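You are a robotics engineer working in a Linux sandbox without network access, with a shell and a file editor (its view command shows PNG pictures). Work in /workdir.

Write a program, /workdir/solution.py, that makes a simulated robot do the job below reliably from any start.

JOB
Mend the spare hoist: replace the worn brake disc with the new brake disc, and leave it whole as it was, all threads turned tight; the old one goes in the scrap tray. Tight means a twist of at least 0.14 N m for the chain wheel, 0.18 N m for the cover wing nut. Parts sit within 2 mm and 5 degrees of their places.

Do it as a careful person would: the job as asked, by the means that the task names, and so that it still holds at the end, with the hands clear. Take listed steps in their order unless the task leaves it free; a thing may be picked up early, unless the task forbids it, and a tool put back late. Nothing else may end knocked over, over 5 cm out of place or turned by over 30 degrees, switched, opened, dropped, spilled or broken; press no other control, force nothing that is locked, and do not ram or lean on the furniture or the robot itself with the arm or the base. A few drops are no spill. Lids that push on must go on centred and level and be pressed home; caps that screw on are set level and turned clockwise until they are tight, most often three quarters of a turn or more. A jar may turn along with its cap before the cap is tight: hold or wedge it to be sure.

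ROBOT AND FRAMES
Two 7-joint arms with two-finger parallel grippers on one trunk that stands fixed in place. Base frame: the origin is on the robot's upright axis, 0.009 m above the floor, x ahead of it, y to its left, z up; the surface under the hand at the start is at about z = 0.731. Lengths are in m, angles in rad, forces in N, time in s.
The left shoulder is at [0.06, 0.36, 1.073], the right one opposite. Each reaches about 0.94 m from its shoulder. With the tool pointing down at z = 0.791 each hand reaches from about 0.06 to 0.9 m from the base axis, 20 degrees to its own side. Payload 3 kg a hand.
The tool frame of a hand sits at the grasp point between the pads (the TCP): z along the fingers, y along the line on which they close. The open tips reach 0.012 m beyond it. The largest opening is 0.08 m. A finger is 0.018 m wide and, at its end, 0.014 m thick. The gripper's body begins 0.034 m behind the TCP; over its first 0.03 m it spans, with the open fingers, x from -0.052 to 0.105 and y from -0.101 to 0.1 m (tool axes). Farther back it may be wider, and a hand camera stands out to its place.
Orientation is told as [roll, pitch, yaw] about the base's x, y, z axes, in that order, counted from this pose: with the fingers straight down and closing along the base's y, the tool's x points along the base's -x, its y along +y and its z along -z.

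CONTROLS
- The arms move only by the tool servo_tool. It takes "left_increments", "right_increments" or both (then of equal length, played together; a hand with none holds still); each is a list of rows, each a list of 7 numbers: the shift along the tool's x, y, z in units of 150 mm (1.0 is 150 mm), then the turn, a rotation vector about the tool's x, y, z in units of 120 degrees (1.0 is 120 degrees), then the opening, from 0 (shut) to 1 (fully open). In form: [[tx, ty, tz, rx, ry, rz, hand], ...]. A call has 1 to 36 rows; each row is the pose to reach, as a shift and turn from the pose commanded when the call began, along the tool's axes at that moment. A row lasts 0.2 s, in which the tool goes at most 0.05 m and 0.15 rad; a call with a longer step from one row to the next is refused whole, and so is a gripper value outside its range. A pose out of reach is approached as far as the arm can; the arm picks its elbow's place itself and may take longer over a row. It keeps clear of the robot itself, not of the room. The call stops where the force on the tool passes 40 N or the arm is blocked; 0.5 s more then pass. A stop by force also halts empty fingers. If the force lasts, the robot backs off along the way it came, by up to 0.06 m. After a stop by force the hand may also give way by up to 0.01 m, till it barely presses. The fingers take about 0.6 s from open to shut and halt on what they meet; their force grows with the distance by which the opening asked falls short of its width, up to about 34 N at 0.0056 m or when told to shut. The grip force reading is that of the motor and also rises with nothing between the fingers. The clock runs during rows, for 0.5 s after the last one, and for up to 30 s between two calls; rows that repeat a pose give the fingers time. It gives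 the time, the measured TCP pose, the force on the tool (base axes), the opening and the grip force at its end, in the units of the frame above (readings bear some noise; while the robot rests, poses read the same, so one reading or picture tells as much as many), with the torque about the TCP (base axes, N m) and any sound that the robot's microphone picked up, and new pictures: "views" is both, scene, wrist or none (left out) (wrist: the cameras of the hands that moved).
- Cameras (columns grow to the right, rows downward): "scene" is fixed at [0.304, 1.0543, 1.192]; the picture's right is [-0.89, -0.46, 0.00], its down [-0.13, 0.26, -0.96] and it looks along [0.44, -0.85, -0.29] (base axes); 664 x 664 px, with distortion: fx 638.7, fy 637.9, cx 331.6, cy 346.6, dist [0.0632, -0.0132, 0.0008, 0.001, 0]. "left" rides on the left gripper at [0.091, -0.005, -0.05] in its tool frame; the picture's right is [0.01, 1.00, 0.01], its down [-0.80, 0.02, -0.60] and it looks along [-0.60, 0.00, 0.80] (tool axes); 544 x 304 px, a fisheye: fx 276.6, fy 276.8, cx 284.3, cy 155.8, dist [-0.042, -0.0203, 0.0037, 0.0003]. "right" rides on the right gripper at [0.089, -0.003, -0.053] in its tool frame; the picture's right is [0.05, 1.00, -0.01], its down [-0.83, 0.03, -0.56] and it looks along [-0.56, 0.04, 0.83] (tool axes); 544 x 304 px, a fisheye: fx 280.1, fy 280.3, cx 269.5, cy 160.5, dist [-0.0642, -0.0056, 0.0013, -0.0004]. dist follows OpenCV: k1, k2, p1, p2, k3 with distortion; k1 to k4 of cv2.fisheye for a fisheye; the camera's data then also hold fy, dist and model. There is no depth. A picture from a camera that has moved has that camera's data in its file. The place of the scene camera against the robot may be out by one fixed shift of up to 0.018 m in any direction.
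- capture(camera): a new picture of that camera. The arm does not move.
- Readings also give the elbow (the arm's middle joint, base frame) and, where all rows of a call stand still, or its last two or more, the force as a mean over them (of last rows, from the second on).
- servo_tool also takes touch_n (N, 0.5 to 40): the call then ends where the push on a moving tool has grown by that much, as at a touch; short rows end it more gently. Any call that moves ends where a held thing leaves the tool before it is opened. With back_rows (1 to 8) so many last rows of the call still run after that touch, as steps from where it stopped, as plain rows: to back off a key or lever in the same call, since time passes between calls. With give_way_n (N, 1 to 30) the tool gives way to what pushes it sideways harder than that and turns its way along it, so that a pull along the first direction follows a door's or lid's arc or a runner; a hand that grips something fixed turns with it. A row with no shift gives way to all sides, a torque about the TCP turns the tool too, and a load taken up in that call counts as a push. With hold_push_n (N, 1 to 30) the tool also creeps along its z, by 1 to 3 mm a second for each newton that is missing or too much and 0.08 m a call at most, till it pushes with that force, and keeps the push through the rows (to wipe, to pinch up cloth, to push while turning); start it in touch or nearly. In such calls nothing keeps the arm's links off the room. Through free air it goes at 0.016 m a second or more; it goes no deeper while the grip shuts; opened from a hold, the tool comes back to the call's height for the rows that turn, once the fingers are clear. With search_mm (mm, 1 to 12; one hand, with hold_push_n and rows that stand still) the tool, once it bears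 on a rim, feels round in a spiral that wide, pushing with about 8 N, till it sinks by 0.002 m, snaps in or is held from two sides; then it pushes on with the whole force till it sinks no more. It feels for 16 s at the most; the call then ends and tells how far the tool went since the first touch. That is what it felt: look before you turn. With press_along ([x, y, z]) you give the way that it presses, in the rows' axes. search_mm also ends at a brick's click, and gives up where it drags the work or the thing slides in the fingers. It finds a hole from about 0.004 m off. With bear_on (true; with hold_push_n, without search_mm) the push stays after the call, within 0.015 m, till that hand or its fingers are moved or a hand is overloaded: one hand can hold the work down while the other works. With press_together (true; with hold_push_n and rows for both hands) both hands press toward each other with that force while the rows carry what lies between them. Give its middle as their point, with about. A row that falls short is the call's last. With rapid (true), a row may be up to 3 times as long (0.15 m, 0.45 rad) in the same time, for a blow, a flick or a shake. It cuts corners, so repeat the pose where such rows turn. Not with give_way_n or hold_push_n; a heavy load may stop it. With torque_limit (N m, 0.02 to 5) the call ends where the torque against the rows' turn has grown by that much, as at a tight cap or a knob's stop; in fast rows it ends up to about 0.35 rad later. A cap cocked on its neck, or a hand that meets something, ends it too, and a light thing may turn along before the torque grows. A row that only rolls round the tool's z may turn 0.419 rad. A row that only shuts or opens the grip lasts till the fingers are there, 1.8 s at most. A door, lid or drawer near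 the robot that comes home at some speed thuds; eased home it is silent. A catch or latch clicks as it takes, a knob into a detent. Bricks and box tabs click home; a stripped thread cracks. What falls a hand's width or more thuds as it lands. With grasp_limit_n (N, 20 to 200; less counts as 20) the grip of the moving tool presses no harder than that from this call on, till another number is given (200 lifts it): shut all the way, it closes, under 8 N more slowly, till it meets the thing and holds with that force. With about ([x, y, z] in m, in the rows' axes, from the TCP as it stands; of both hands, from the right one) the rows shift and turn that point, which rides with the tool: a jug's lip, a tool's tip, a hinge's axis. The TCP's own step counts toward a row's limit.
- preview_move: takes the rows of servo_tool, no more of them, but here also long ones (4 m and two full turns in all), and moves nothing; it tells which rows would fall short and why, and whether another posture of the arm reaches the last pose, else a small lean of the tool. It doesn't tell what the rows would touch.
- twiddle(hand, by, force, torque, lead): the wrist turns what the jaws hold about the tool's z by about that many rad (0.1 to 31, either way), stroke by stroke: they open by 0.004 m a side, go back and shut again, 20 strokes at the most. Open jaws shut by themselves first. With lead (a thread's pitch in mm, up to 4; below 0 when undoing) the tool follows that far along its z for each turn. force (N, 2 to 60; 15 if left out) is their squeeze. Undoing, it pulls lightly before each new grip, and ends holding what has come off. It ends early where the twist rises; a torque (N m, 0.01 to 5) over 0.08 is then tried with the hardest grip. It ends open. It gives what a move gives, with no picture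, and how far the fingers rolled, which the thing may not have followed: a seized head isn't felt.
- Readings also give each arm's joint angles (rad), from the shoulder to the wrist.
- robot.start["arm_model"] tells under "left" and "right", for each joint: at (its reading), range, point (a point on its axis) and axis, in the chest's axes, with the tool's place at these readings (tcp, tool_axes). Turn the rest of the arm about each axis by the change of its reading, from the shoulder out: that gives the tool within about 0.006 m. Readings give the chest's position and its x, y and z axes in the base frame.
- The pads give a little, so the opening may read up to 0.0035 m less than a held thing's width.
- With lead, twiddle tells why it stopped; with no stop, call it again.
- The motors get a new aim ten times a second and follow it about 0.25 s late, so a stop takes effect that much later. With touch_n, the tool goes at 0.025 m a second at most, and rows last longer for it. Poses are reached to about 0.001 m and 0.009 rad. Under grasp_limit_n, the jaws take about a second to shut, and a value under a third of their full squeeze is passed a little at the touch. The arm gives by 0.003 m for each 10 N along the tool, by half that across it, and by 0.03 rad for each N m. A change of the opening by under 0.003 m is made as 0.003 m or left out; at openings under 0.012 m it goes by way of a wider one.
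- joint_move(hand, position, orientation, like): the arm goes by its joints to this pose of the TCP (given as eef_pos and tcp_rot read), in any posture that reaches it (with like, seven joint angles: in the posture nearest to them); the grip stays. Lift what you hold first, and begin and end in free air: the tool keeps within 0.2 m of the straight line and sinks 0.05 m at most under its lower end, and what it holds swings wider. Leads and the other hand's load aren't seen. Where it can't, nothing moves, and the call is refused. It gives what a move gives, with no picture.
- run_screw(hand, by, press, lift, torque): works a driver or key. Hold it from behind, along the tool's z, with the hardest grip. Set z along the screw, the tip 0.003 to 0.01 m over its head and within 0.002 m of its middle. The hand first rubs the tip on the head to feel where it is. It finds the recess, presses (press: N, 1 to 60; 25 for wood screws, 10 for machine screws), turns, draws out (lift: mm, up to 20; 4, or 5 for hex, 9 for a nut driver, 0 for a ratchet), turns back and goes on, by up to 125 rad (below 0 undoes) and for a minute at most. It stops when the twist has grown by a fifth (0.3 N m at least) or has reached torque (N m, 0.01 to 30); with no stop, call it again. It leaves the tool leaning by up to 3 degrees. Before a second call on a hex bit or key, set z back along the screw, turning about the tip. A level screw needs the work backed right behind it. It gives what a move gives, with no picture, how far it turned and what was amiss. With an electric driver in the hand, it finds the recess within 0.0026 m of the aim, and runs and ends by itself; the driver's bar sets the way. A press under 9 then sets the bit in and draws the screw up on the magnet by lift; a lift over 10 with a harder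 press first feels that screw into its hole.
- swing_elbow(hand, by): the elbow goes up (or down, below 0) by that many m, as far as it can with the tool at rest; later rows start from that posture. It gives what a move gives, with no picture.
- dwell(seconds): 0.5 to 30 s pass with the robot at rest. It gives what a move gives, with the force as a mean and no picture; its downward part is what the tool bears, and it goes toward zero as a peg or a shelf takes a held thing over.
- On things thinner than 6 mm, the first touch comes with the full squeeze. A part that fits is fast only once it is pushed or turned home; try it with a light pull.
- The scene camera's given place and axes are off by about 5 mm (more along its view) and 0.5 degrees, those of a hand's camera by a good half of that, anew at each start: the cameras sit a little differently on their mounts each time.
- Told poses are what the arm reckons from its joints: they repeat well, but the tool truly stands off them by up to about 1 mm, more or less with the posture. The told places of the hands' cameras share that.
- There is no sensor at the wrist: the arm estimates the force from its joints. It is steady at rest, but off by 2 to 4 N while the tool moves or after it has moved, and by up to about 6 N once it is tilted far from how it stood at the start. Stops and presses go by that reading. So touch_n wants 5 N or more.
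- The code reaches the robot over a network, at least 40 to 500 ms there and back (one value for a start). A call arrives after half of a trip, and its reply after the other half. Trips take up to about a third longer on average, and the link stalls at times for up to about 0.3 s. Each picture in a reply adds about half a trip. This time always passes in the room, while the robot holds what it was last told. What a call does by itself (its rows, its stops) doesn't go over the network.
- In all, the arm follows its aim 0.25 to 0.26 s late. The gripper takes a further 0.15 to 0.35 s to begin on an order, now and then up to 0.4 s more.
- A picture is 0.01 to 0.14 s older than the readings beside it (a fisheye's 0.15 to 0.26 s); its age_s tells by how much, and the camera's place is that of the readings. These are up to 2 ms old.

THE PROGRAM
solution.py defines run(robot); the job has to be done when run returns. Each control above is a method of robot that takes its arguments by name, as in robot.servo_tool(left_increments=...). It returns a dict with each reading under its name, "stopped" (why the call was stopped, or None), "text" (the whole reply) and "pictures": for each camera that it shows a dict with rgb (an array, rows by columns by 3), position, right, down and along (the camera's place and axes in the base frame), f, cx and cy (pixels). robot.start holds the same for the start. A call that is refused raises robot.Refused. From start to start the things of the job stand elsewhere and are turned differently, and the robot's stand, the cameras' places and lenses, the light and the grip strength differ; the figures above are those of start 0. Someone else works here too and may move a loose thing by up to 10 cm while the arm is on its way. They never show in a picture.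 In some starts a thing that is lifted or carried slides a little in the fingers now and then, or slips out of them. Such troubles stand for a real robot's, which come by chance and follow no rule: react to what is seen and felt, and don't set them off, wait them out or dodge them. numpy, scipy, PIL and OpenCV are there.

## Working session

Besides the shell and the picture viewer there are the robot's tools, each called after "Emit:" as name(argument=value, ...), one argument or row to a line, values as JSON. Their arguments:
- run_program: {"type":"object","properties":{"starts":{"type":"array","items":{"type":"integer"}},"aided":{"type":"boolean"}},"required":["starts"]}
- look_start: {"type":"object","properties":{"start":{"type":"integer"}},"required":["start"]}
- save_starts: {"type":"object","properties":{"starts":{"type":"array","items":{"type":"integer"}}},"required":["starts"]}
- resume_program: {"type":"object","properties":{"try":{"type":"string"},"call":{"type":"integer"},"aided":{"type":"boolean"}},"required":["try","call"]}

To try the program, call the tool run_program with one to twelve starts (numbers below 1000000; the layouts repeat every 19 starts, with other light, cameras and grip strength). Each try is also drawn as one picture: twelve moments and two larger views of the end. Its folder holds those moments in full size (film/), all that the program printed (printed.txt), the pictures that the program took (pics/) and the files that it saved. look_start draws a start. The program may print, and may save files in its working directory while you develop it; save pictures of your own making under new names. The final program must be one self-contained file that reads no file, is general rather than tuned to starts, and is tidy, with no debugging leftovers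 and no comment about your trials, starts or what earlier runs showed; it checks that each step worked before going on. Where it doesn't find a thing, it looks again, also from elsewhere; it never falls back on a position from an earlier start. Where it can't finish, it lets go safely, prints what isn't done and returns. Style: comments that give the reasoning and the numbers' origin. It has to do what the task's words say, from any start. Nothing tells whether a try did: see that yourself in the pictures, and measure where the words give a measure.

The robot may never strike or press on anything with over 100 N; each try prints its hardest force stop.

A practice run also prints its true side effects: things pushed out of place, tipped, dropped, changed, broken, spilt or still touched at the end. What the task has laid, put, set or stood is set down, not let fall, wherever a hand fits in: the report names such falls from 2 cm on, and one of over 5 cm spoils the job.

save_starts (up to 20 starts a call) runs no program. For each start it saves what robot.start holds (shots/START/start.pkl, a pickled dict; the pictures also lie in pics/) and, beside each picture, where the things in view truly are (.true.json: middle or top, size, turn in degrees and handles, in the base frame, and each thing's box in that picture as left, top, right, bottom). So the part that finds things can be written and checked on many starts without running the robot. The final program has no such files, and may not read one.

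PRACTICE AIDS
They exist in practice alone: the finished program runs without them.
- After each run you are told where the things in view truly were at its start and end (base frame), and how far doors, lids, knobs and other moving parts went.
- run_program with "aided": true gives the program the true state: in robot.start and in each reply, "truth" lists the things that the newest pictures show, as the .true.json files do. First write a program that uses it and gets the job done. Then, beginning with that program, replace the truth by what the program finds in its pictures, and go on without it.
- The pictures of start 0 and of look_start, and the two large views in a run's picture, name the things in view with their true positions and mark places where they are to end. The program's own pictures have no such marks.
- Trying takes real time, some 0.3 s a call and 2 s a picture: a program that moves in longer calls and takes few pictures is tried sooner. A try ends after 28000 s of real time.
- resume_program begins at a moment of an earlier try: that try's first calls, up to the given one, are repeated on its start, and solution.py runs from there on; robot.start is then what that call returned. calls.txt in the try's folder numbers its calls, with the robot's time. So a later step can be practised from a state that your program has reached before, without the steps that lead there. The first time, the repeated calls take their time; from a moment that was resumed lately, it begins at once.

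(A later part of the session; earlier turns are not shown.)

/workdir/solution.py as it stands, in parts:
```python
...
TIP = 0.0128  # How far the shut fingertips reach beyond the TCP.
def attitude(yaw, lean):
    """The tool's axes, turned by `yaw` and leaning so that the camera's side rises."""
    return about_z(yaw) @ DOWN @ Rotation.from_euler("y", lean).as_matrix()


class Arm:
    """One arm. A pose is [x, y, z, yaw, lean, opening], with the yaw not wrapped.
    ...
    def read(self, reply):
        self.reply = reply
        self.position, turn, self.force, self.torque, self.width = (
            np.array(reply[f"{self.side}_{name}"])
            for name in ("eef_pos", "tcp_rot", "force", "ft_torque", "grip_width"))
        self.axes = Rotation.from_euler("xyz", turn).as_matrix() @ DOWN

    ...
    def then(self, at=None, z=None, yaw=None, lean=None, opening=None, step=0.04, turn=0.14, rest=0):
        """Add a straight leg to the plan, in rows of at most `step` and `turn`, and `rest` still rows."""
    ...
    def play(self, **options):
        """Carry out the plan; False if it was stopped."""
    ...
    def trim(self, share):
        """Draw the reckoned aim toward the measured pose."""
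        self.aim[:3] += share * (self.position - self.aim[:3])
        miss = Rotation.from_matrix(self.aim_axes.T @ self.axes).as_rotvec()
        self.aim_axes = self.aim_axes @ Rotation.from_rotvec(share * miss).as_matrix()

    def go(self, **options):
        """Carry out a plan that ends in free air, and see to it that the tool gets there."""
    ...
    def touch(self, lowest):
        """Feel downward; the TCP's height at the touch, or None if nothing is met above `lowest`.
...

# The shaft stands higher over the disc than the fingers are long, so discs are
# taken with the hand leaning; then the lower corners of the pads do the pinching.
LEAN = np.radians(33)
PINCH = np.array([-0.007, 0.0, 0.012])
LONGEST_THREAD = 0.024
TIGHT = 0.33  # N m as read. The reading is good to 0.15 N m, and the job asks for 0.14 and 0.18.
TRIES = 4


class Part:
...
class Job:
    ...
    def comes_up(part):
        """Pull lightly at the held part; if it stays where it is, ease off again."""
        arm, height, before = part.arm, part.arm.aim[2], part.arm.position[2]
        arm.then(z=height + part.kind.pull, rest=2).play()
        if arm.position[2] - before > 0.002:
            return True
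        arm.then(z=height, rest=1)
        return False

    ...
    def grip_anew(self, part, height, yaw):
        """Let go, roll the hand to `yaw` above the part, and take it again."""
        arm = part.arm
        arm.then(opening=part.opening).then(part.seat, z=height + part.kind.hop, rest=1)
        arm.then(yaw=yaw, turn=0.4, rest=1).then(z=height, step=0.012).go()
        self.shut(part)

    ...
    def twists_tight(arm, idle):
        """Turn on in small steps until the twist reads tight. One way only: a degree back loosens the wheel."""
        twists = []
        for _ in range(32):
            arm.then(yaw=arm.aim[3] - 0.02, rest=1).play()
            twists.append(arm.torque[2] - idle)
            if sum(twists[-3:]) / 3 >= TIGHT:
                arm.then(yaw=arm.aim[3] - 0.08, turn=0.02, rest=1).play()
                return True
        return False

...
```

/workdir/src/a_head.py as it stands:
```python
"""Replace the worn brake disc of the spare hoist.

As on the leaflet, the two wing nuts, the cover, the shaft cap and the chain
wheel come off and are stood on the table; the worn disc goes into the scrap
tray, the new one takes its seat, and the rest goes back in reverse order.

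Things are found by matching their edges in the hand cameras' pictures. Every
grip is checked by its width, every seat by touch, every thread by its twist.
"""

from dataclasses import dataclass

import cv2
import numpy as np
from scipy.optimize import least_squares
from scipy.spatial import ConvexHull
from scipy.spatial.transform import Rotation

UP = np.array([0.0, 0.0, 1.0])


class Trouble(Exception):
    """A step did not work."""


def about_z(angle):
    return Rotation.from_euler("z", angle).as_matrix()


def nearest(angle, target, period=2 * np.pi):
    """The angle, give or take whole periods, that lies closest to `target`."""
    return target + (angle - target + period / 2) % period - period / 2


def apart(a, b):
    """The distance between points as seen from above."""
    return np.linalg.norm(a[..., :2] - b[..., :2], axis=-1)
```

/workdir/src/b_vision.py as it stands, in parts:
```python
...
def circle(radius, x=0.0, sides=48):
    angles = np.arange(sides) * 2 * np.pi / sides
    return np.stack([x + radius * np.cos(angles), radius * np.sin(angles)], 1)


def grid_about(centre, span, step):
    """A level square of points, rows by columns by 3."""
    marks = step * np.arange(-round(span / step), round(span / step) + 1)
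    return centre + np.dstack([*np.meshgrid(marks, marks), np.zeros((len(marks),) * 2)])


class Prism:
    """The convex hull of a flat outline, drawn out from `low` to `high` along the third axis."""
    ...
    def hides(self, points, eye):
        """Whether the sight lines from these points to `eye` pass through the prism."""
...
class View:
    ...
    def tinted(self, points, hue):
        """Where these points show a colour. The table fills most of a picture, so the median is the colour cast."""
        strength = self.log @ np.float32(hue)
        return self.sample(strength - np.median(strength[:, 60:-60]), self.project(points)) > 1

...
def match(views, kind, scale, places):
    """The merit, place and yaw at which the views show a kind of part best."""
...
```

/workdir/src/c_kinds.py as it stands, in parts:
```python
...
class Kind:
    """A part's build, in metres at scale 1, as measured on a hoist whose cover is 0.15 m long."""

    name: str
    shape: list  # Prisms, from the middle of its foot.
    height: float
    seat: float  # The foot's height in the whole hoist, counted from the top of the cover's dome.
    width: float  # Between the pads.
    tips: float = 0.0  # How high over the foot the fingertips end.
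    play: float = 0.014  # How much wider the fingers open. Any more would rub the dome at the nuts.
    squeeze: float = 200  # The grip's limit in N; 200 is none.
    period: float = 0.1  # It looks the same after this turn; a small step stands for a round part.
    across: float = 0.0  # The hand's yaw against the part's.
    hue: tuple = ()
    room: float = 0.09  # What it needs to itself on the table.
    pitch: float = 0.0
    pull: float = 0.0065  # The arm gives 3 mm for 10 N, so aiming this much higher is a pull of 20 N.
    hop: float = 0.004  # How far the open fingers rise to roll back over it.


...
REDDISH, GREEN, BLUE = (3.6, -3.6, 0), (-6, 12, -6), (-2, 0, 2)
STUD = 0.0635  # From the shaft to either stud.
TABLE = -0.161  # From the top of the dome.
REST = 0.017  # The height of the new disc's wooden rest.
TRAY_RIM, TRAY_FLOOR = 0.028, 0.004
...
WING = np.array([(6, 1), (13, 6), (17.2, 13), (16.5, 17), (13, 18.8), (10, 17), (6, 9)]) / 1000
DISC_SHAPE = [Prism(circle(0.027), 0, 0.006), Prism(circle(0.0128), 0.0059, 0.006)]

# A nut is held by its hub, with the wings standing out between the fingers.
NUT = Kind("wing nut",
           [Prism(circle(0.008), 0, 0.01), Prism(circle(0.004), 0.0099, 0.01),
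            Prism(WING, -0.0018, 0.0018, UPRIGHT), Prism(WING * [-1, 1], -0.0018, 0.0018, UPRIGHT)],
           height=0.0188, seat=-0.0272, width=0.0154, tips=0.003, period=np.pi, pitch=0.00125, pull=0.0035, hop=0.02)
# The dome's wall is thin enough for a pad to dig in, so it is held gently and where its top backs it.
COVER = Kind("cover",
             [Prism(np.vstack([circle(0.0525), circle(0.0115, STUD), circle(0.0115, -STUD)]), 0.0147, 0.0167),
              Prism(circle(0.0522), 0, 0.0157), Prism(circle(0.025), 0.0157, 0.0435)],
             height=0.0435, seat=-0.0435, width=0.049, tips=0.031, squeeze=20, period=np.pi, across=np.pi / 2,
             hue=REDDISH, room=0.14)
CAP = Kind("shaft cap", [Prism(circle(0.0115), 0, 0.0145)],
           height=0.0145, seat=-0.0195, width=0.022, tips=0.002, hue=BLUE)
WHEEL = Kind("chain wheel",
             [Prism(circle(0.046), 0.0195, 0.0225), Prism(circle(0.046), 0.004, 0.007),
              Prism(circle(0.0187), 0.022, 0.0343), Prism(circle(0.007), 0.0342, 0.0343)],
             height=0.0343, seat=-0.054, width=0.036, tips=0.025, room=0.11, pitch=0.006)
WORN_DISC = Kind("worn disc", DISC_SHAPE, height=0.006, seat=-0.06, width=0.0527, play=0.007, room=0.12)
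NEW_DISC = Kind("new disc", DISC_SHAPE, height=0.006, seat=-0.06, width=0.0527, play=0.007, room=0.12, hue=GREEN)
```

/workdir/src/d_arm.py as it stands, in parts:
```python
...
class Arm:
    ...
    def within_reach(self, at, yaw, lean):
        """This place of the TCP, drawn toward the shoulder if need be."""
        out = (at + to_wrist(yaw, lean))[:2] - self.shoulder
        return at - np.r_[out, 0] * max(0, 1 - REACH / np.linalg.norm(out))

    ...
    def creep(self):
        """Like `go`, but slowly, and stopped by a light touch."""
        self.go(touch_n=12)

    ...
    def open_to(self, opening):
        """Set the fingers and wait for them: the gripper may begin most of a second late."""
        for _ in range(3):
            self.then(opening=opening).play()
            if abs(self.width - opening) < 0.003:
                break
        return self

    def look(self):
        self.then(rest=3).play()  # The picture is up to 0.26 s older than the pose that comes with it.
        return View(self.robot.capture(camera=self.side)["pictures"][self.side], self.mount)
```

```bash
cd /workdir && python3 - <<'E'
s=open('src/c_kinds.py').read()
s=s.replace('''    squeeze: float = 200''','''    feel: float = 0.0  # The opening at which the fingertips come down on its top.
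    lean: float = 0.0  # Of the hand that takes it.
    squeeze: float = 200''')
s=s.replace('''    hue: tuple = ()
''','''    hue: tuple = ()
    merit: float = 0.28  # The least that counts as seen; bare table and shadows stay under 0.2.
''')
s=s.replace('''period=np.pi, pitch=0.00125, pull=0.0035, hop=0.02)''','''feel=0.016, period=np.pi, merit=0.2,
           pitch=0.00125, pull=0.0035, hop=0.02)''')
s=s.replace('tips=0.025, room=0.11','tips=0.025, feel=0.022, room=0.11')
s=s.replace('''DISC_SHAPE = [Prism(circle(0.027), 0, 0.006), Prism(circle(0.0128), 0.0059, 0.006)]
''','')
s=s[:s.index('WORN_DISC =')]+'''# The shaft stands higher over the disc than the fingers are long, so discs are
# taken with the hand leaning; then the lower corners of the pads do the pinching.
WORN_DISC = Kind("worn disc", [Prism(circle(0.027), 0, 0.006), Prism(circle(0.0128), 0.0059, 0.006)],
                 height=0.006, seat=-0.06, width=0.0527, play=0.007, feel=0.037, lean=np.radians(33), room=0.12)
NEW_DISC = replace(WORN_DISC, name="new disc", hue=GREEN)
PINCH = np.array([-0.007, 0.0, 0.012])  # Where a disc's foot then is, in the tool's axes.


'''
open('src/c_kinds.py','w').write(s)
s=open('src/a_head.py').read().replace('import dataclass','import dataclass, replace'); open('src/a_head.py','w').write(s)
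E
cat > src/e_bench.py <<'E'
# --------------------------------------------------------------------------
# The bench: moving about and finding things
# --------------------------------------------------------------------------

# Points on the hand, in the tool's axes: its wide body, the plug on one side, the camera on the other.
HAND = np.array([(x, y, z) for x in (-0.03, 0.03) for y in np.linspace(-0.1, 0.1, 11) for z in (-0.034, -0.1)]
                + [(x, y, -0.05) for x in (-0.052, 0.105) for y in (-0.025, 0.025)])
# The hoist from above as circles (x along the studs, y, radius): its body, its two posts, its hook.
FOOTPRINT = np.array([(0, 0, 0.06), (STUD, 0, 0.015), (-STUD, 0, 0.015), (0, 0.095, 0.03)])
# Poses over the dome (x, y, z, yaw, lean; mirrored for the right arm). Seeing the cover
# from all round tells an error in the camera's mount apart from the cover's own place.
SURVEY = [(-0.02, 0, 0.13, 0, 0), (0, 0, 0.07, 1.3, 0), (0, 0.06, 0.06, 0, 0), (0, -0.06, 0.06, 0, 0),
          (0, 0, 0.07, -1.57, 0), (0, 0, 0.05, -3.14, 0.2), (-0.04, 0, 0.06, -3.14, 0.57)]
VANTAGES = np.array([(0, 0, 0), (-0.2, 0, 0), (0, 0.25, 0), (0, -0.25, 0)])  # Where to look for what is missing.


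class Part:
    """One part: its kind, the arm that handles it, its seat, and where its foot is now."""

    def __init__(self, kind, arm, scale, yaw=0.0, aside=np.zeros(3)):
        self.kind, self.arm, self.scale = kind, arm, scale
        self.seat = arm.dome + scale * (aside + kind.seat * UP)
        self.place, self.yaw = self.seat.copy(), yaw
        self.width = kind.width * scale
        self.opening = self.width + kind.play
        self.spot = None  # Where it waits on the table.
        self.entry = 0.0  # How far above its seat its thread lets go.
        self.hold = None  # While it is held: the hand's yaw against its own.
        self.in_doubt = False  # Whether something went wrong since it was last seen.

    @property
    def on_axis(self):
        return apart(self.place, self.seat) < 0.004

    def tcp(self, foot, yaw, lean):
        """Where the TCP is when it holds the part with its foot at `foot`."""
        if self.kind.lean:
            return foot - attitude(yaw, lean) @ PINCH
        return foot + (self.kind.tips * self.scale + TIP) * UP


class Bench:
    """The arms, and what is known of the things before them."""

    def __init__(self, robot):
        self.arms = Arm(robot, "left"), Arm(robot, "right")
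        self.busy = set(self.arms)
        self.table = 0.731  # As told, until the hoist is found.
        self.travel_height = 1.05
        self.scale, self.stud_yaw = 1.0, 0.0
        self.dome = self.tray = None
        self.parts = []

    # ---- Moving about

    def nearer_arm(self, place):
        return min(self.arms, key=lambda arm: apart(place, arm.shoulder))

    def retire(self, arm):
        """Take an arm back to its own side."""
        arm.then(z=max(arm.aim[2], self.travel_height)).then([0.38, 0.48 * arm.sign, 1.1], yaw=0, lean=0).go()
        self.busy.discard(arm)

    def travel(self, arm, at, yaw, lean=0.0, opening=None):
        """Go up, across above the hoist, and gently down to `at`; or straight there if it is hardly aside."""
        for other in self.busy - {arm}:
            self.retire(other)
        self.busy.add(arm)
        if apart(arm.aim, at) + 0.1 * np.abs(arm.aim[3:5] - [yaw, lean]).sum() > 0.015:
            arm.then(z=max(arm.aim[2], self.travel_height))
            arm.then(at, z=max(at[2], self.travel_height), yaw=yaw, lean=lean, opening=opening).go()
        arm.then(at, yaw=yaw, lean=lean, opening=opening).creep()

    def clear_yaw(self, arm, at, lean, wish, period):
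        """The yaw, whole periods from `wish` and near it, that keeps the hand off the hoist and within reach."""
        def cost(yaw):
            points = (at - arm.dome + HAND @ attitude(yaw, lean).T) @ about_z(self.stud_yaw) / self.scale
            gap = np.maximum((apart(points[:, None], FOOTPRINT) - FOOTPRINT[:, 2]).min(1), points[:, 2] + 0.015).min()
            short = apart(at, arm.within_reach(at, yaw, lean))
            return 200 * (max(0.015 - gap, 0) + short) + abs(nearest(yaw, wish) - wish)

        # The last joint turns 2.86 rad either way from 45 degrees inward of the arm's own direction.
        middle = np.arctan2(*(at[:2] - arm.shoulder)[::-1]) - arm.sign * np.pi / 4
        yaws = wish + period * np.arange(-64, 65)
        return min(yaws[abs(yaws - middle) < 2.86], key=cost)

    def grip_yaw(self, part):
        """The hand's yaw for taking a part. A leaning hand leans toward the robot, and between the studs."""
        arm, kind = part.arm, part.kind
        if kind.lean:
            wish = nearest(self.stud_yaw + np.pi / 2, -np.pi * arm.sign, np.pi)
        else:
            wish = nearest(part.yaw + kind.across, arm.middle_yaw, kind.period)
        if part.on_axis:
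            return wish
        return self.clear_yaw(arm, part.tcp(part.place, wish, kind.lean), kind.lean, wish, kind.period)

    def allot_spots(self, parts, taken):
        """Give each part a place on the bare table between the hoist and the robot, well apart from all else."""
        for part in parts:
            offsets = np.mgrid[-0.29:-0.185:0.01, -0.3:0.305:0.01].reshape(2, -1).T
            spots = self.dome[:2] + offsets
            crowding = np.maximum(apart(spots, part.arm.shoulder) + 0.1 - REACH, 0)  # It may get moved by 0.1 m.
            for place, room in taken:
                crowding += np.maximum(max(part.kind.room, room) - apart(spots, place), 0)
            part.spot = np.r_[spots[np.argmin(20 * crowding + np.linalg.norm(offsets, axis=1))], self.table]
            taken = taken + [(part.spot, part.kind.room)]

    # ---- Finding things

    def overview(self):
        """Find the hoist, the tray and the new disc roughly, from high up; the disc's place."""
        for x, y in (0.58, 0.2), (0.5, 0.3), (0.62, 0.14):
            views = []
            for arm in sorted(self.arms, key=lambda arm: abs(arm.aim[1])):
                arm.then([x, y * arm.sign, 1.12], yaw=0, lean=0.22, opening=0).go()  # Shut fingers hide least.
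                views.append(arm.look())
            foot = self.table - TABLE + COVER.seat
            places = [grid_about([0.68, 0, foot + rise], 0.3, 0.003) for rise in np.arange(-0.02, 0.035, 0.01)]
            merit, place, yaw = match(views, COVER, 1.0, places)
            if merit < 0.15:
                continue
            self.dome, self.stud_yaw = place + COVER.height * UP, nearest(yaw, -np.pi / 2, np.pi)
            self.table = self.dome[2] + TABLE
            places = [grid_about([0.68, 0, self.table + REST + rise], 0.5, 0.003) for rise in (-0.01, 0.01)]
            merit, disc, _ = max((match([view], NEW_DISC, 1.0, places) for view in views), key=lambda found: found[0])
            trays = [(apart(tray, view.eye), tray) for view in views for tray in self.trays_in(view, self.dome, 0.55)]
            if trays and merit > NEW_DISC.merit:
                self.tray = min(trays, key=lambda found: found[0])[1]
                return disc
        raise Trouble("the hoist, the new disc or the scrap tray is not to be seen")

    def view_hoist(self, arm):
        views = []
        for x, y, z, yaw, lean in SURVEY:
            at = arm.within_reach(self.dome + [x, y, z], yaw * arm.sign, lean)
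            self.travel(arm, at, yaw * arm.sign, lean, WIDE_OPEN)
            views.append(arm.look())
        return views

    def measure_hoist(self, arm, views):
        """Find the cover in one arm's views, and with it that arm's camera mount; the cover's yaw and scale."""
        (merit, place, yaw), scale = max(
            ((match(views, COVER, scale, grid_about(self.dome + scale * COVER.seat * UP, 0.018, 0.0015)), scale)
             for scale in (0.94, 0.97, 1.0, 1.03, 1.06)), key=lambda found: found[0][0])
        if merit < 0.15:
            raise Trouble("the hoist's cover is not to be made out")
        state = np.r_[place, nearest(yaw, self.stud_yaw, np.pi), scale, arm.mount]
        for _ in range(2):
            state[2] = self.dome[2] + state[4] * COVER.seat
            state = fit(views, COVER, state, [0.01, 0.01, 0.0005, 0.1, 0.04] + [0.003] * 3 + [0.006] * 3)
        arm.dome, arm.mount = np.r_[state[:2], self.dome[2]], state[5:]
        return state[3:5]

    def find_nut(self, side, views):
        """The wing nut on one stud, with the way its wings point and how far it sits short of tight."""
        stud = side * STUD * about_z(self.stud_yaw)[:, 0]
        nut = Part(NUT, self.nearer_arm(self.dome + stud), self.scale, aside=stud)
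        merit, place, yaw = match(views[nut.arm], NUT, self.scale, [nut.seat + 0.001 * k * UP for k in range(5)])
        if merit < 0.12:
            raise Trouble("a wing nut is not to be seen on its stud")
        state = fit(views[nut.arm], NUT, np.r_[place, yaw, self.scale], [0.001, 0.001, 0.002, 0.2, 0])
        nut.seat[:2], nut.place, nut.yaw = state[:2], state[:3], state[3]
        return nut

    def survey(self):
        """Find everything and list the parts in the order in which they come off, then the new disc."""
        disc = self.overview()
        self.travel_height = self.dome[2] + 0.06
        main = self.nearer_arm(self.dome)
        views = {arm: self.view_hoist(arm) for arm in sorted(self.arms, key=lambda arm: arm is main)}
        self.travel(main, self.dome + (TIP + 0.03) * UP, main.middle_yaw, opening=0)
        self.dome[2] = main.touch(self.dome[2] + TIP - 0.02) - TIP
        self.stud_yaw, self.scale = np.mean([self.measure_hoist(arm, views[arm]) for arm in self.arms], 0)
        self.dome, self.travel_height = main.dome, self.dome[2] + 0.06
        self.table = self.dome[2] + TABLE * self.scale
        nuts = [self.find_nut(side, views) for side in (-1, 1)]
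        cover, cap, wheel = (Part(kind, main, self.scale, self.stud_yaw) for kind in (COVER, CAP, WHEEL))
        worn = Part(WORN_DISC, self.nearer_arm(self.tray), self.scale)
        new = Part(NEW_DISC, self.nearer_arm(disc), self.scale)
        new.place = np.r_[disc[:2], self.table + REST]
        self.parts = [*nuts, cover, cap, wheel, worn, new]
        self.allot_spots([wheel, cap, *nuts, cover, new, worn], [(new.place, 0.17), (self.tray, 0.17)])

    def trays_in(self, view, about, span):
        """The middles of the red rectangles of a tray's size (0.13 by 0.105 m) in a view."""
        step = 0.002
        grid = grid_about(np.r_[about[:2], self.table + TRAY_RIM], span, step)
        red = view.tinted(grid, REDDISH)
        # The hoist and its cover are much the same colour.
        for top in [self.dome] + [part.place + COVER.height * UP for part in self.parts if part.kind is COVER]:
            red &= ~Prism(circle(0.085, sides=12), TABLE, 0).hides(grid - top, view.eye - top)
        trays = []
        for outline in cv2.findContours(red.astype(np.uint8), cv2.RETR_EXTERNAL, cv2.CHAIN_APPROX_SIMPLE)[0]:
            middle, sides, _ = cv2.minAreaRect(outline)
            if (np.abs(step * np.sort(sides) - [0.105, 0.13]).max() < 0.025
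                    and cv2.contourArea(outline) > 0.75 * np.prod(sides)):
                trays.append(np.r_[grid[0, 0, :2] + step * np.array(middle), self.table + TRAY_FLOOR])
        return trays

    def locate_tray(self, arm):
        """See where the tray is now. The camera looks straight down, and ahead of what the hand holds."""
        yaw, lean = -np.pi * arm.sign, WORN_DISC.lean
        for shift in [VANTAGES[0], *VANTAGES / 2]:
            at = np.r_[self.tray[:2] + [-0.07, 0], self.travel_height] + shift
            self.travel(arm, arm.within_reach(at, yaw, lean), yaw, lean)
            view = arm.look()
            for tray in self.trays_in(view, self.tray, 0.25):
                moved, self.tray = apart(tray, self.tray), tray
                if moved < 0.025:
                    return view
        raise Trouble("the scrap tray is not to be seen")

    def look_closely(self, part):
        """Look at a part from the posture in which it will be taken; whether it is about where it was thought."""
        arm, kind = part.arm, part.kind
        for _ in range(3):
            yaw = self.grip_yaw(part)
            at = part.tcp(part.place, yaw, kind.lean) + 0.06 * UP
            self.travel(arm, arm.within_reach(at, yaw, kind.lean), yaw, kind.lean, WIDE_OPEN)
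            views = [arm.look()]
            merit, place, yaw = match(views, kind, self.scale, grid_about(part.place, 0.025, 0.001))
            if merit < kind.merit:
                return False
            state = fit(views, kind, np.r_[place, yaw, self.scale], [0.002, 0.002, 0, 0.1, 0])
            moved = apart(state, part.place)
            part.place, part.yaw = state[:3], nearest(state[3], part.yaw, kind.period)
            if moved < 0.01:
                return True
        return False

    def resting_places(self, part, about):
        """Where a lost part may have come to rest, short of where another of its kind is."""
        levels = [0, TRAY_FLOOR, REST] if part.kind.lean else [0]
        places = [grid_about(np.r_[about[:2], self.table + level], 0.16, 0.002).reshape(-1, 3) for level in levels]
        places = np.vstack(places + [part.seat + rise * UP for rise in np.arange(0, 0.02, 0.001)])
        for other in self.parts:
            if other is not part and other.kind.shape is part.kind.shape:
                places = places[apart(places, other.place) > 0.012]
        return places

    def locate(self, part):
        """Find a part: where it was left, or else by looking round from above."""
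        arm, last = part.arm, part.place
        for shift in VANTAGES:
            if self.look_closely(part):
                part.in_doubt = False
                return
            about, views = last + shift, []
            for aside in (-0.06, 0.06):  # The hand stays this side of the hoist, as the tall leaflet stands behind it.
                at = np.r_[min(about[0], self.dome[0]) - 0.03, about[1] + aside, self.travel_height + 0.02]
                self.travel(arm, arm.within_reach(at, 0, 0.25), 0, 0.25, WIDE_OPEN)
                views.append(arm.look())
            _, part.place, yaw = match(views, part.kind, self.scale, self.resting_places(part, about))
            part.yaw = nearest(yaw, part.yaw, part.kind.period)
        part.place = last
        raise Trouble("it is not to be seen")


E
cat > src/f_job.py <<'E'
# --------------------------------------------------------------------------
# The job
# --------------------------------------------------------------------------

LONGEST_THREAD = 0.024
TIGHT = 0.33  # N m as read. The reading is good to 0.15 N m, and the job asks for 0.14 and 0.18.
SEATED = 0.002
TRIES = 6


class Job(Bench):
    # ---- Taking and leaving parts

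    @staticmethod
    def shut(part):
        arm = part.arm
        arm.then(opening=0).play(grasp_limit_n=part.kind.squeeze)
        if abs(arm.width - part.width) > 0.0025:
            raise Trouble("the fingers did not close on it squarely")
        if part.hold is None:
            part.hold = arm.aim[3] - part.yaw

    @staticmethod
    def let_go(part):
        arm = part.arm
        if part.hold is not None:
            part.yaw, part.hold = arm.aim[3] - part.hold, None
        return arm.open_to(part.opening)

    def feel_top(self, part, foot, yaw):
        """Come down on a part with the fingertips; how much higher it stands than with its foot at `foot`."""
        arm, kind = part.arm, part.kind
        top = part.tcp(foot + kind.height * self.scale * UP, yaw, kind.lean)
        self.travel(arm, top + 0.012 * UP, yaw, kind.lean, kind.feel * self.scale)
        return arm.touch(top[2] - 0.005) - top[2]

    @staticmethod
    def comes_up(part):
        """Pull lightly at the held part; if it stays where it is, ease off again."""
        arm, height, before = part.arm, part.arm.aim[2], part.arm.position[2]
        arm.then(z=height + part.kind.pull, rest=2).play()
        if arm.position[2] - before > 0.002:
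            return True
        arm.then(z=height, rest=1)
        return False

    def take_up(self, part):
        """Take a part from wherever it is and lift it above the hoist."""
        arm, kind = part.arm, part.kind
        if part.in_doubt or not part.on_axis:
            self.locate(part)
        yaw = self.grip_yaw(part)
        at = part.tcp(part.place, yaw, kind.lean)
        if kind.lean:  # A disc is so thin that the fingers go by its felt top, to 0.5 mm over what it lies on.
            at[2] += self.feel_top(part, part.place, yaw) + 0.0005
            arm.then(z=arm.aim[2] + 0.003).open_to(part.opening).then(at, rest=2).play()
        else:
            self.travel(arm, at + 0.03 * UP, yaw, opening=part.opening)
            arm.then(at).creep()
        self.shut(part)
        if kind.pitch and part.on_axis:
            self.unscrew(part)
        arm.then(z=min(arm.aim[2] + 0.05, self.travel_height), step=0.005).then(z=self.travel_height).go()
        self.shut(part)

    def set_down(self, part, place, lean):
        """Lower the held part until it stands at `place`, and leave it there."""
        arm = part.arm
        yaw = self.clear_yaw(arm, part.tcp(place, arm.aim[3], lean), lean, arm.aim[3], 0.1)
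        at = part.tcp(place, yaw, lean)
        self.travel(arm, at + 0.025 * UP, yaw, lean)
        arm.touch(at[2] - 0.008)
        part.place = place
        self.let_go(part).then(z=arm.aim[2] + 0.05, step=0.015).go()

    def put_aside(self, part):
        self.take_up(part)
        self.set_down(part, part.spot, 0)
        self.locate(part)

    def scrap(self, disc):
        self.take_up(disc)
        self.locate_tray(disc.arm)
        self.set_down(disc, self.tray, np.radians(22))  # Leaning more, the hand would bear on the tray's rim.
        view = self.locate_tray(disc.arm)
        if match([view], disc.kind, self.scale, grid_about(self.tray, 0.035, 0.001))[0] < disc.kind.merit:
            raise Trouble("it is not to be seen in the tray")

    # ---- Threads

    def grip_anew(self, part, yaw):
        """Let go, roll the hand to `yaw` above the part, and take it again."""
        at = part.tcp(np.r_[part.seat[:2], max(part.place[2], part.seat[2])], yaw, 0)
        arm = self.let_go(part).then(at + part.kind.hop * UP, rest=1)
        arm.then(yaw=yaw, turn=0.4, rest=1).then(at, step=0.012).go()
        self.shut(part)

    @staticmethod
    def turn_to(part, yaw, turn=0.4, **options):
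        """Turn a part on its thread, following its rise or fall; False if the turn was stopped."""
        arm, first = part.arm, part.arm.aim[3]
        lead = part.kind.pitch / (2 * np.pi) * UP
        foot = np.maximum(part.place + lead * (yaw - first), part.seat)
        done = arm.then(z=part.tcp(foot, yaw, 0)[2], yaw=yaw, turn=turn, rest=1).play(**options)
        part.place = part.place + lead * (arm.aim[3] - first)
        return done

    def unscrew(self, part):
        """Undo the held part by half turns until it lifts, noting how long its thread is."""
        arm = part.arm
        while part.place[2] - part.seat[2] < LONGEST_THREAD:
            self.turn_to(part, arm.middle_yaw + np.pi / 2)
            if self.comes_up(part):
                part.entry = part.entry or part.place[2] - part.seat[2]
                return
            self.grip_anew(part, arm.aim[3] - np.pi)
        raise Trouble("it does not come off")

    def start_thread(self, part):
        """Set the held part on its thread and give it half a turn under a light push."""
        arm = part.arm
        self.slip_on(part, arm.middle_yaw + np.pi / 2)
        # If the part sits off the TCP, half a turn carries the TCP to the other side of the axis.
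        opposite, height = 2 * part.seat - arm.position, arm.position[2] - part.kind.pitch / 2
        arm.then(z=arm.aim[2] - 0.002).then(opposite, z=height - 0.002, yaw=arm.middle_yaw - np.pi / 2)
        arm.then(z=height, rest=1).play()
        part.place = part.place - part.kind.pitch / 2 * UP
        if self.comes_up(part):
            raise Trouble("its thread did not catch")

    @staticmethod
    def twists_tight(arm):
        """Turn on in small steps until the twist reads tight. One way only: a degree back loosens the wheel."""
        twists = []
        for _ in range(32):
            arm.then(yaw=arm.aim[3] - 0.02, rest=1).play()
            twists.append(arm.torque[2] - np.mean(arm.idle_twists[-8:]))
            if sum(twists[-3:]) / 3 >= TIGHT:
                arm.then(yaw=arm.aim[3] - 0.08, turn=0.02, rest=1).play()
                return True
        return False

    def screw_on(self, part):
        arm, pitch = part.arm, part.kind.pitch
        self.take_up(part)
        self.start_thread(part)
        last = arm.middle_yaw - np.pi / 2
        while part.place[2] > part.seat[2] - 0.005:
            if arm.aim[3] < last + 0.3:
                self.grip_anew(part, arm.aim[3] + np.pi)
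            # The last turn is slow, as a stop at speed springs back.
            turn, limit = (0.12, 0.3) if part.place[2] < part.seat[2] + pitch + 0.001 else (0.4, 0.5)
            if not self.turn_to(part, last, turn, torque_limit=limit) and self.twists_tight(arm):
                self.let_go(part)
                return self.check_seat(part, nearest(part.yaw + np.pi / 2, arm.middle_yaw, np.pi))
        raise Trouble("it does not get tight")

    # ---- Seats

    def slip_on(self, part, yaw):
        """Lower the held part over its shaft or studs, feeling round for the hole if it stops short."""
        arm, lean = part.arm, part.kind.lean
        part.place = part.seat + part.entry * UP
        rest = part.tcp(part.place, yaw, lean)
        self.travel(arm, rest + (arm.dome[2] + 0.008 - part.place[2]) * UP, yaw, lean)
        arm.then(rest[:2]).go()
        arm.touch(rest[2] - 0.008)
        for _ in range(2):
            if (arm.position[2] < rest[2] + 0.0015
                    or arm.then(rest=2).play(search_mm=5, hold_push_n=8, press_along=(-arm.aim_axes[2]).tolist())):
                break
        if arm.position[2] > rest[2] + 0.005:
            arm.trim(1.0)
            raise Trouble("it does not go on")

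    def check_seat(self, part, yaw):
        """Feel whether a part's top is as low as it should be."""
        part.place = part.seat + self.feel_top(part, part.seat, yaw) * UP
        part.arm.then(z=self.travel_height, step=0.015).go()
        if abs(part.place[2] - part.seat[2]) > SEATED:
            raise Trouble("it is not down on its seat")

    def lay_on(self, part):
        """Put the new disc or the cover on its seat, the cover the same way round as it was."""
        arm = part.arm
        self.take_up(part)
        part.place = part.seat
        yaw = self.grip_yaw(part) if part.kind.lean else nearest(self.stud_yaw + part.hold, arm.middle_yaw)
        self.slip_on(part, yaw)
        self.let_go(part).then(z=arm.aim[2] + 0.025, step=0.01).go()
        self.check_seat(part, yaw)

    def press_on(self, cap):
        """Set the cap on the shaft and press it home with the fingertips; a push fit takes up to 25 N."""
        arm = cap.arm
        self.take_up(cap)
        self.slip_on(cap, arm.middle_yaw)
        self.let_go(cap).then(z=arm.aim[2] + 0.025, step=0.01).go()
        if self.feel_top(cap, cap.seat, arm.middle_yaw) < 0.004:
            for _ in range(8):
                arm.then(z=arm.aim[2] - 0.003, rest=2).play()
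                if arm.force[2] > 30 or "snap" in arm.reply["text"]:
                    break
        arm.then(z=arm.position[2] + 0.012).go()
        self.check_seat(cap, arm.middle_yaw)

    # ---- The whole

    def free_hand(self, part):
        """After trouble: stand a loose part on the table, let go of a fast one, and lift the hand."""
        arm = part.arm
        part.in_doubt = True
        if part.hold is not None and self.comes_up(part):
            if arm.width > 0.003:
                arm.then(z=max(arm.aim[2], self.travel_height), step=0.01).go()
                return self.set_down(part, part.spot, part.kind.lean)
            part.place = np.r_[arm.position[:2], part.place[2] if apart(arm.position, part.place) < 0.02 else self.table]
        self.let_go(part).then(z=max(arm.aim[2], self.travel_height), step=0.015).go()

    def carry_out(self, step, part):
        """Do a step, beginning anew from wherever the part is if it fails."""
        for attempt in range(TRIES):
            try:
                if attempt:
                    self.free_hand(part)
                return step(part)
            except Trouble as trouble:
                print(f"Trouble with the {part.kind.name}: {trouble}.")
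        self.free_hand(part)
        raise Trouble(f"{TRIES} tries with the {part.kind.name} failed")

    def steps(self):
        *nuts, cover, cap, wheel, worn, new = self.parts
        return [*((self.put_aside, part) for part in (*nuts, cover, cap, wheel)),
                (self.scrap, worn), (self.lay_on, new), (self.screw_on, wheel), (self.press_on, cap),
                (self.lay_on, cover), *((self.screw_on, nut) for nut in nuts)]


def run(robot):
    job, steps = Job(robot), []
    try:
        job.survey()
        steps = job.steps()
        while steps:
            job.carry_out(*steps[0])
            del steps[0]
        print("The hoist is mended.")
    except Trouble as trouble:
        undone = [f"{step.__name__.replace('_', ' ')} the {part.kind.name}" for step, part in steps]
        print(f"Stopped: {trouble}. Not done: {', '.join(undone) or 'the whole job'}.")
    for arm in job.arms:
        try:
            job.retire(arm)
        except Trouble as trouble:
            print(f"The {arm.side} hand is not clear: {trouble}.")
E
cat > dev/log2.py <<'E'


import sys as _sys, json as _json, traceback as _tb
_LOG=open('log.txt','w'); _LOOKS=[]
def things(r):
    t=r.get('truth') or []
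    return t['things'] if isinstance(t,dict) else t
_SHORT={'hoist cover':'cover','cover wing nut':'nut','shaft cap':'cap','chain wheel':'wheel','worn brake disc':'worn','new brake disc':'new','scrap tray':'tray','disc rest':'rest','ratchet':'ratchet','bronze backing ring':'ring'}
_seen=[]
def _stack(f):
    names=[]
    while f:
        n=f.f_code.co_name
        if n in ('run','carry_out'): break
        if n not in ('play','<lambda>','go','_w','<dictcomp>'): names.append(n)
        f=f.f_back
    return '/'.join(names[::-1][-4:])
_read=Arm.read
def _logged(self,r):
    _read(self,r)
    if not hasattr(self,'aim'): return
    ex=[l.replace('the left tool went since the first touch','went').replace('the right tool went since the first touch','went') for l in r['text'].split('\n') if l.startswith(('heard','the '))]
    now=[(_SHORT[o['name']],*o['centre'][:2],o['foot_top_z'][0],o['yaw'],o['tilt']) for o in things(r) if o['name'] in _SHORT]
    ch=[o for o in now if o not in _seen[-60:]]; _seen.extend(now)
    st=(r['stopped'] or '').split('hand): ')[-1]
    st='TOUCH' if 'changed by as much' in st else 'TORQUE' if 'torque grew' in st else st[:60]
    print('%.0f %s %s p=%s r=%s F=%s Tz=%.2f w=%s/%.0f %s %s %s'%(r['clock'],self.side[0].upper(),_stack(_sys._getframe(1)),self.position.tolist(),r[self.side+'_tcp_rot'],self.force.tolist(),self.torque[2],self.width,r[self.side+'_finger_force'],st,ex or '',ch or ''),file=_LOG,flush=True)
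Arm.read=_logged
def note(*a): print('##',*[np.round(x,4).tolist() if isinstance(x,(np.ndarray,float)) else x for x in a],file=_LOG,flush=True)
def _wrap(owner,name,after):
    f=owner[name] if isinstance(owner,dict) else getattr(owner,name)
    def _w(*a,**k):
        r=f(*a,**k); after(r,*a,**k); return r
    if isinstance(owner,dict): owner[name]=_w
    else: setattr(owner,name,_w)
def _after_look(v,arm):
    _LOOKS.append(dict(tag=_stack(_sys._getframe(2)),side=arm.side,mount=arm.mount.tolist(),t=arm.reply['clock'])); _json.dump(_LOOKS,open('looks.json','w')); note('look',len(_LOOKS)-1)
_wrap(Arm,'look',_after_look)
_wrap(globals(),'match',lambda r,v,k,*a,**kw: note('match',k.name,len(v),*r))
_wrap(globals(),'fit',lambda r,v,k,*a,**kw: note('fit',k.name,r))
_wrap(Bench,'trays_in',lambda r,*a: note('trays',*r))
_wrap(Job,'feel_top',lambda r,j,p,*a: note('feel',p.kind.name,round(1000*r,1),'entry',p.entry))
_wrap(Bench,'survey',lambda r,j: note('survey',j.scale,j.stud_yaw,j.table,*[a.dome for a in j.arms],*[p.spot[:2] for p in j.parts]))
_ti=Trouble.__init__
def _tinit(self,*a): _ti(self,*a); note('TROUBLE',_stack(_sys._getframe(1)),*a)
Trouble.__init__=_tinit
E
cat > dev/mk.sh <<'E'
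#!/bin/bash
cd /workdir; cat src/[a-z]_*.py "$@" > solution.py; python3 -m py_compile solution.py && wc -l solution.py
E
chmod +x dev/mk.sh; dev/mk.sh dev/log2.py
```

```text
1012 solution.py
```

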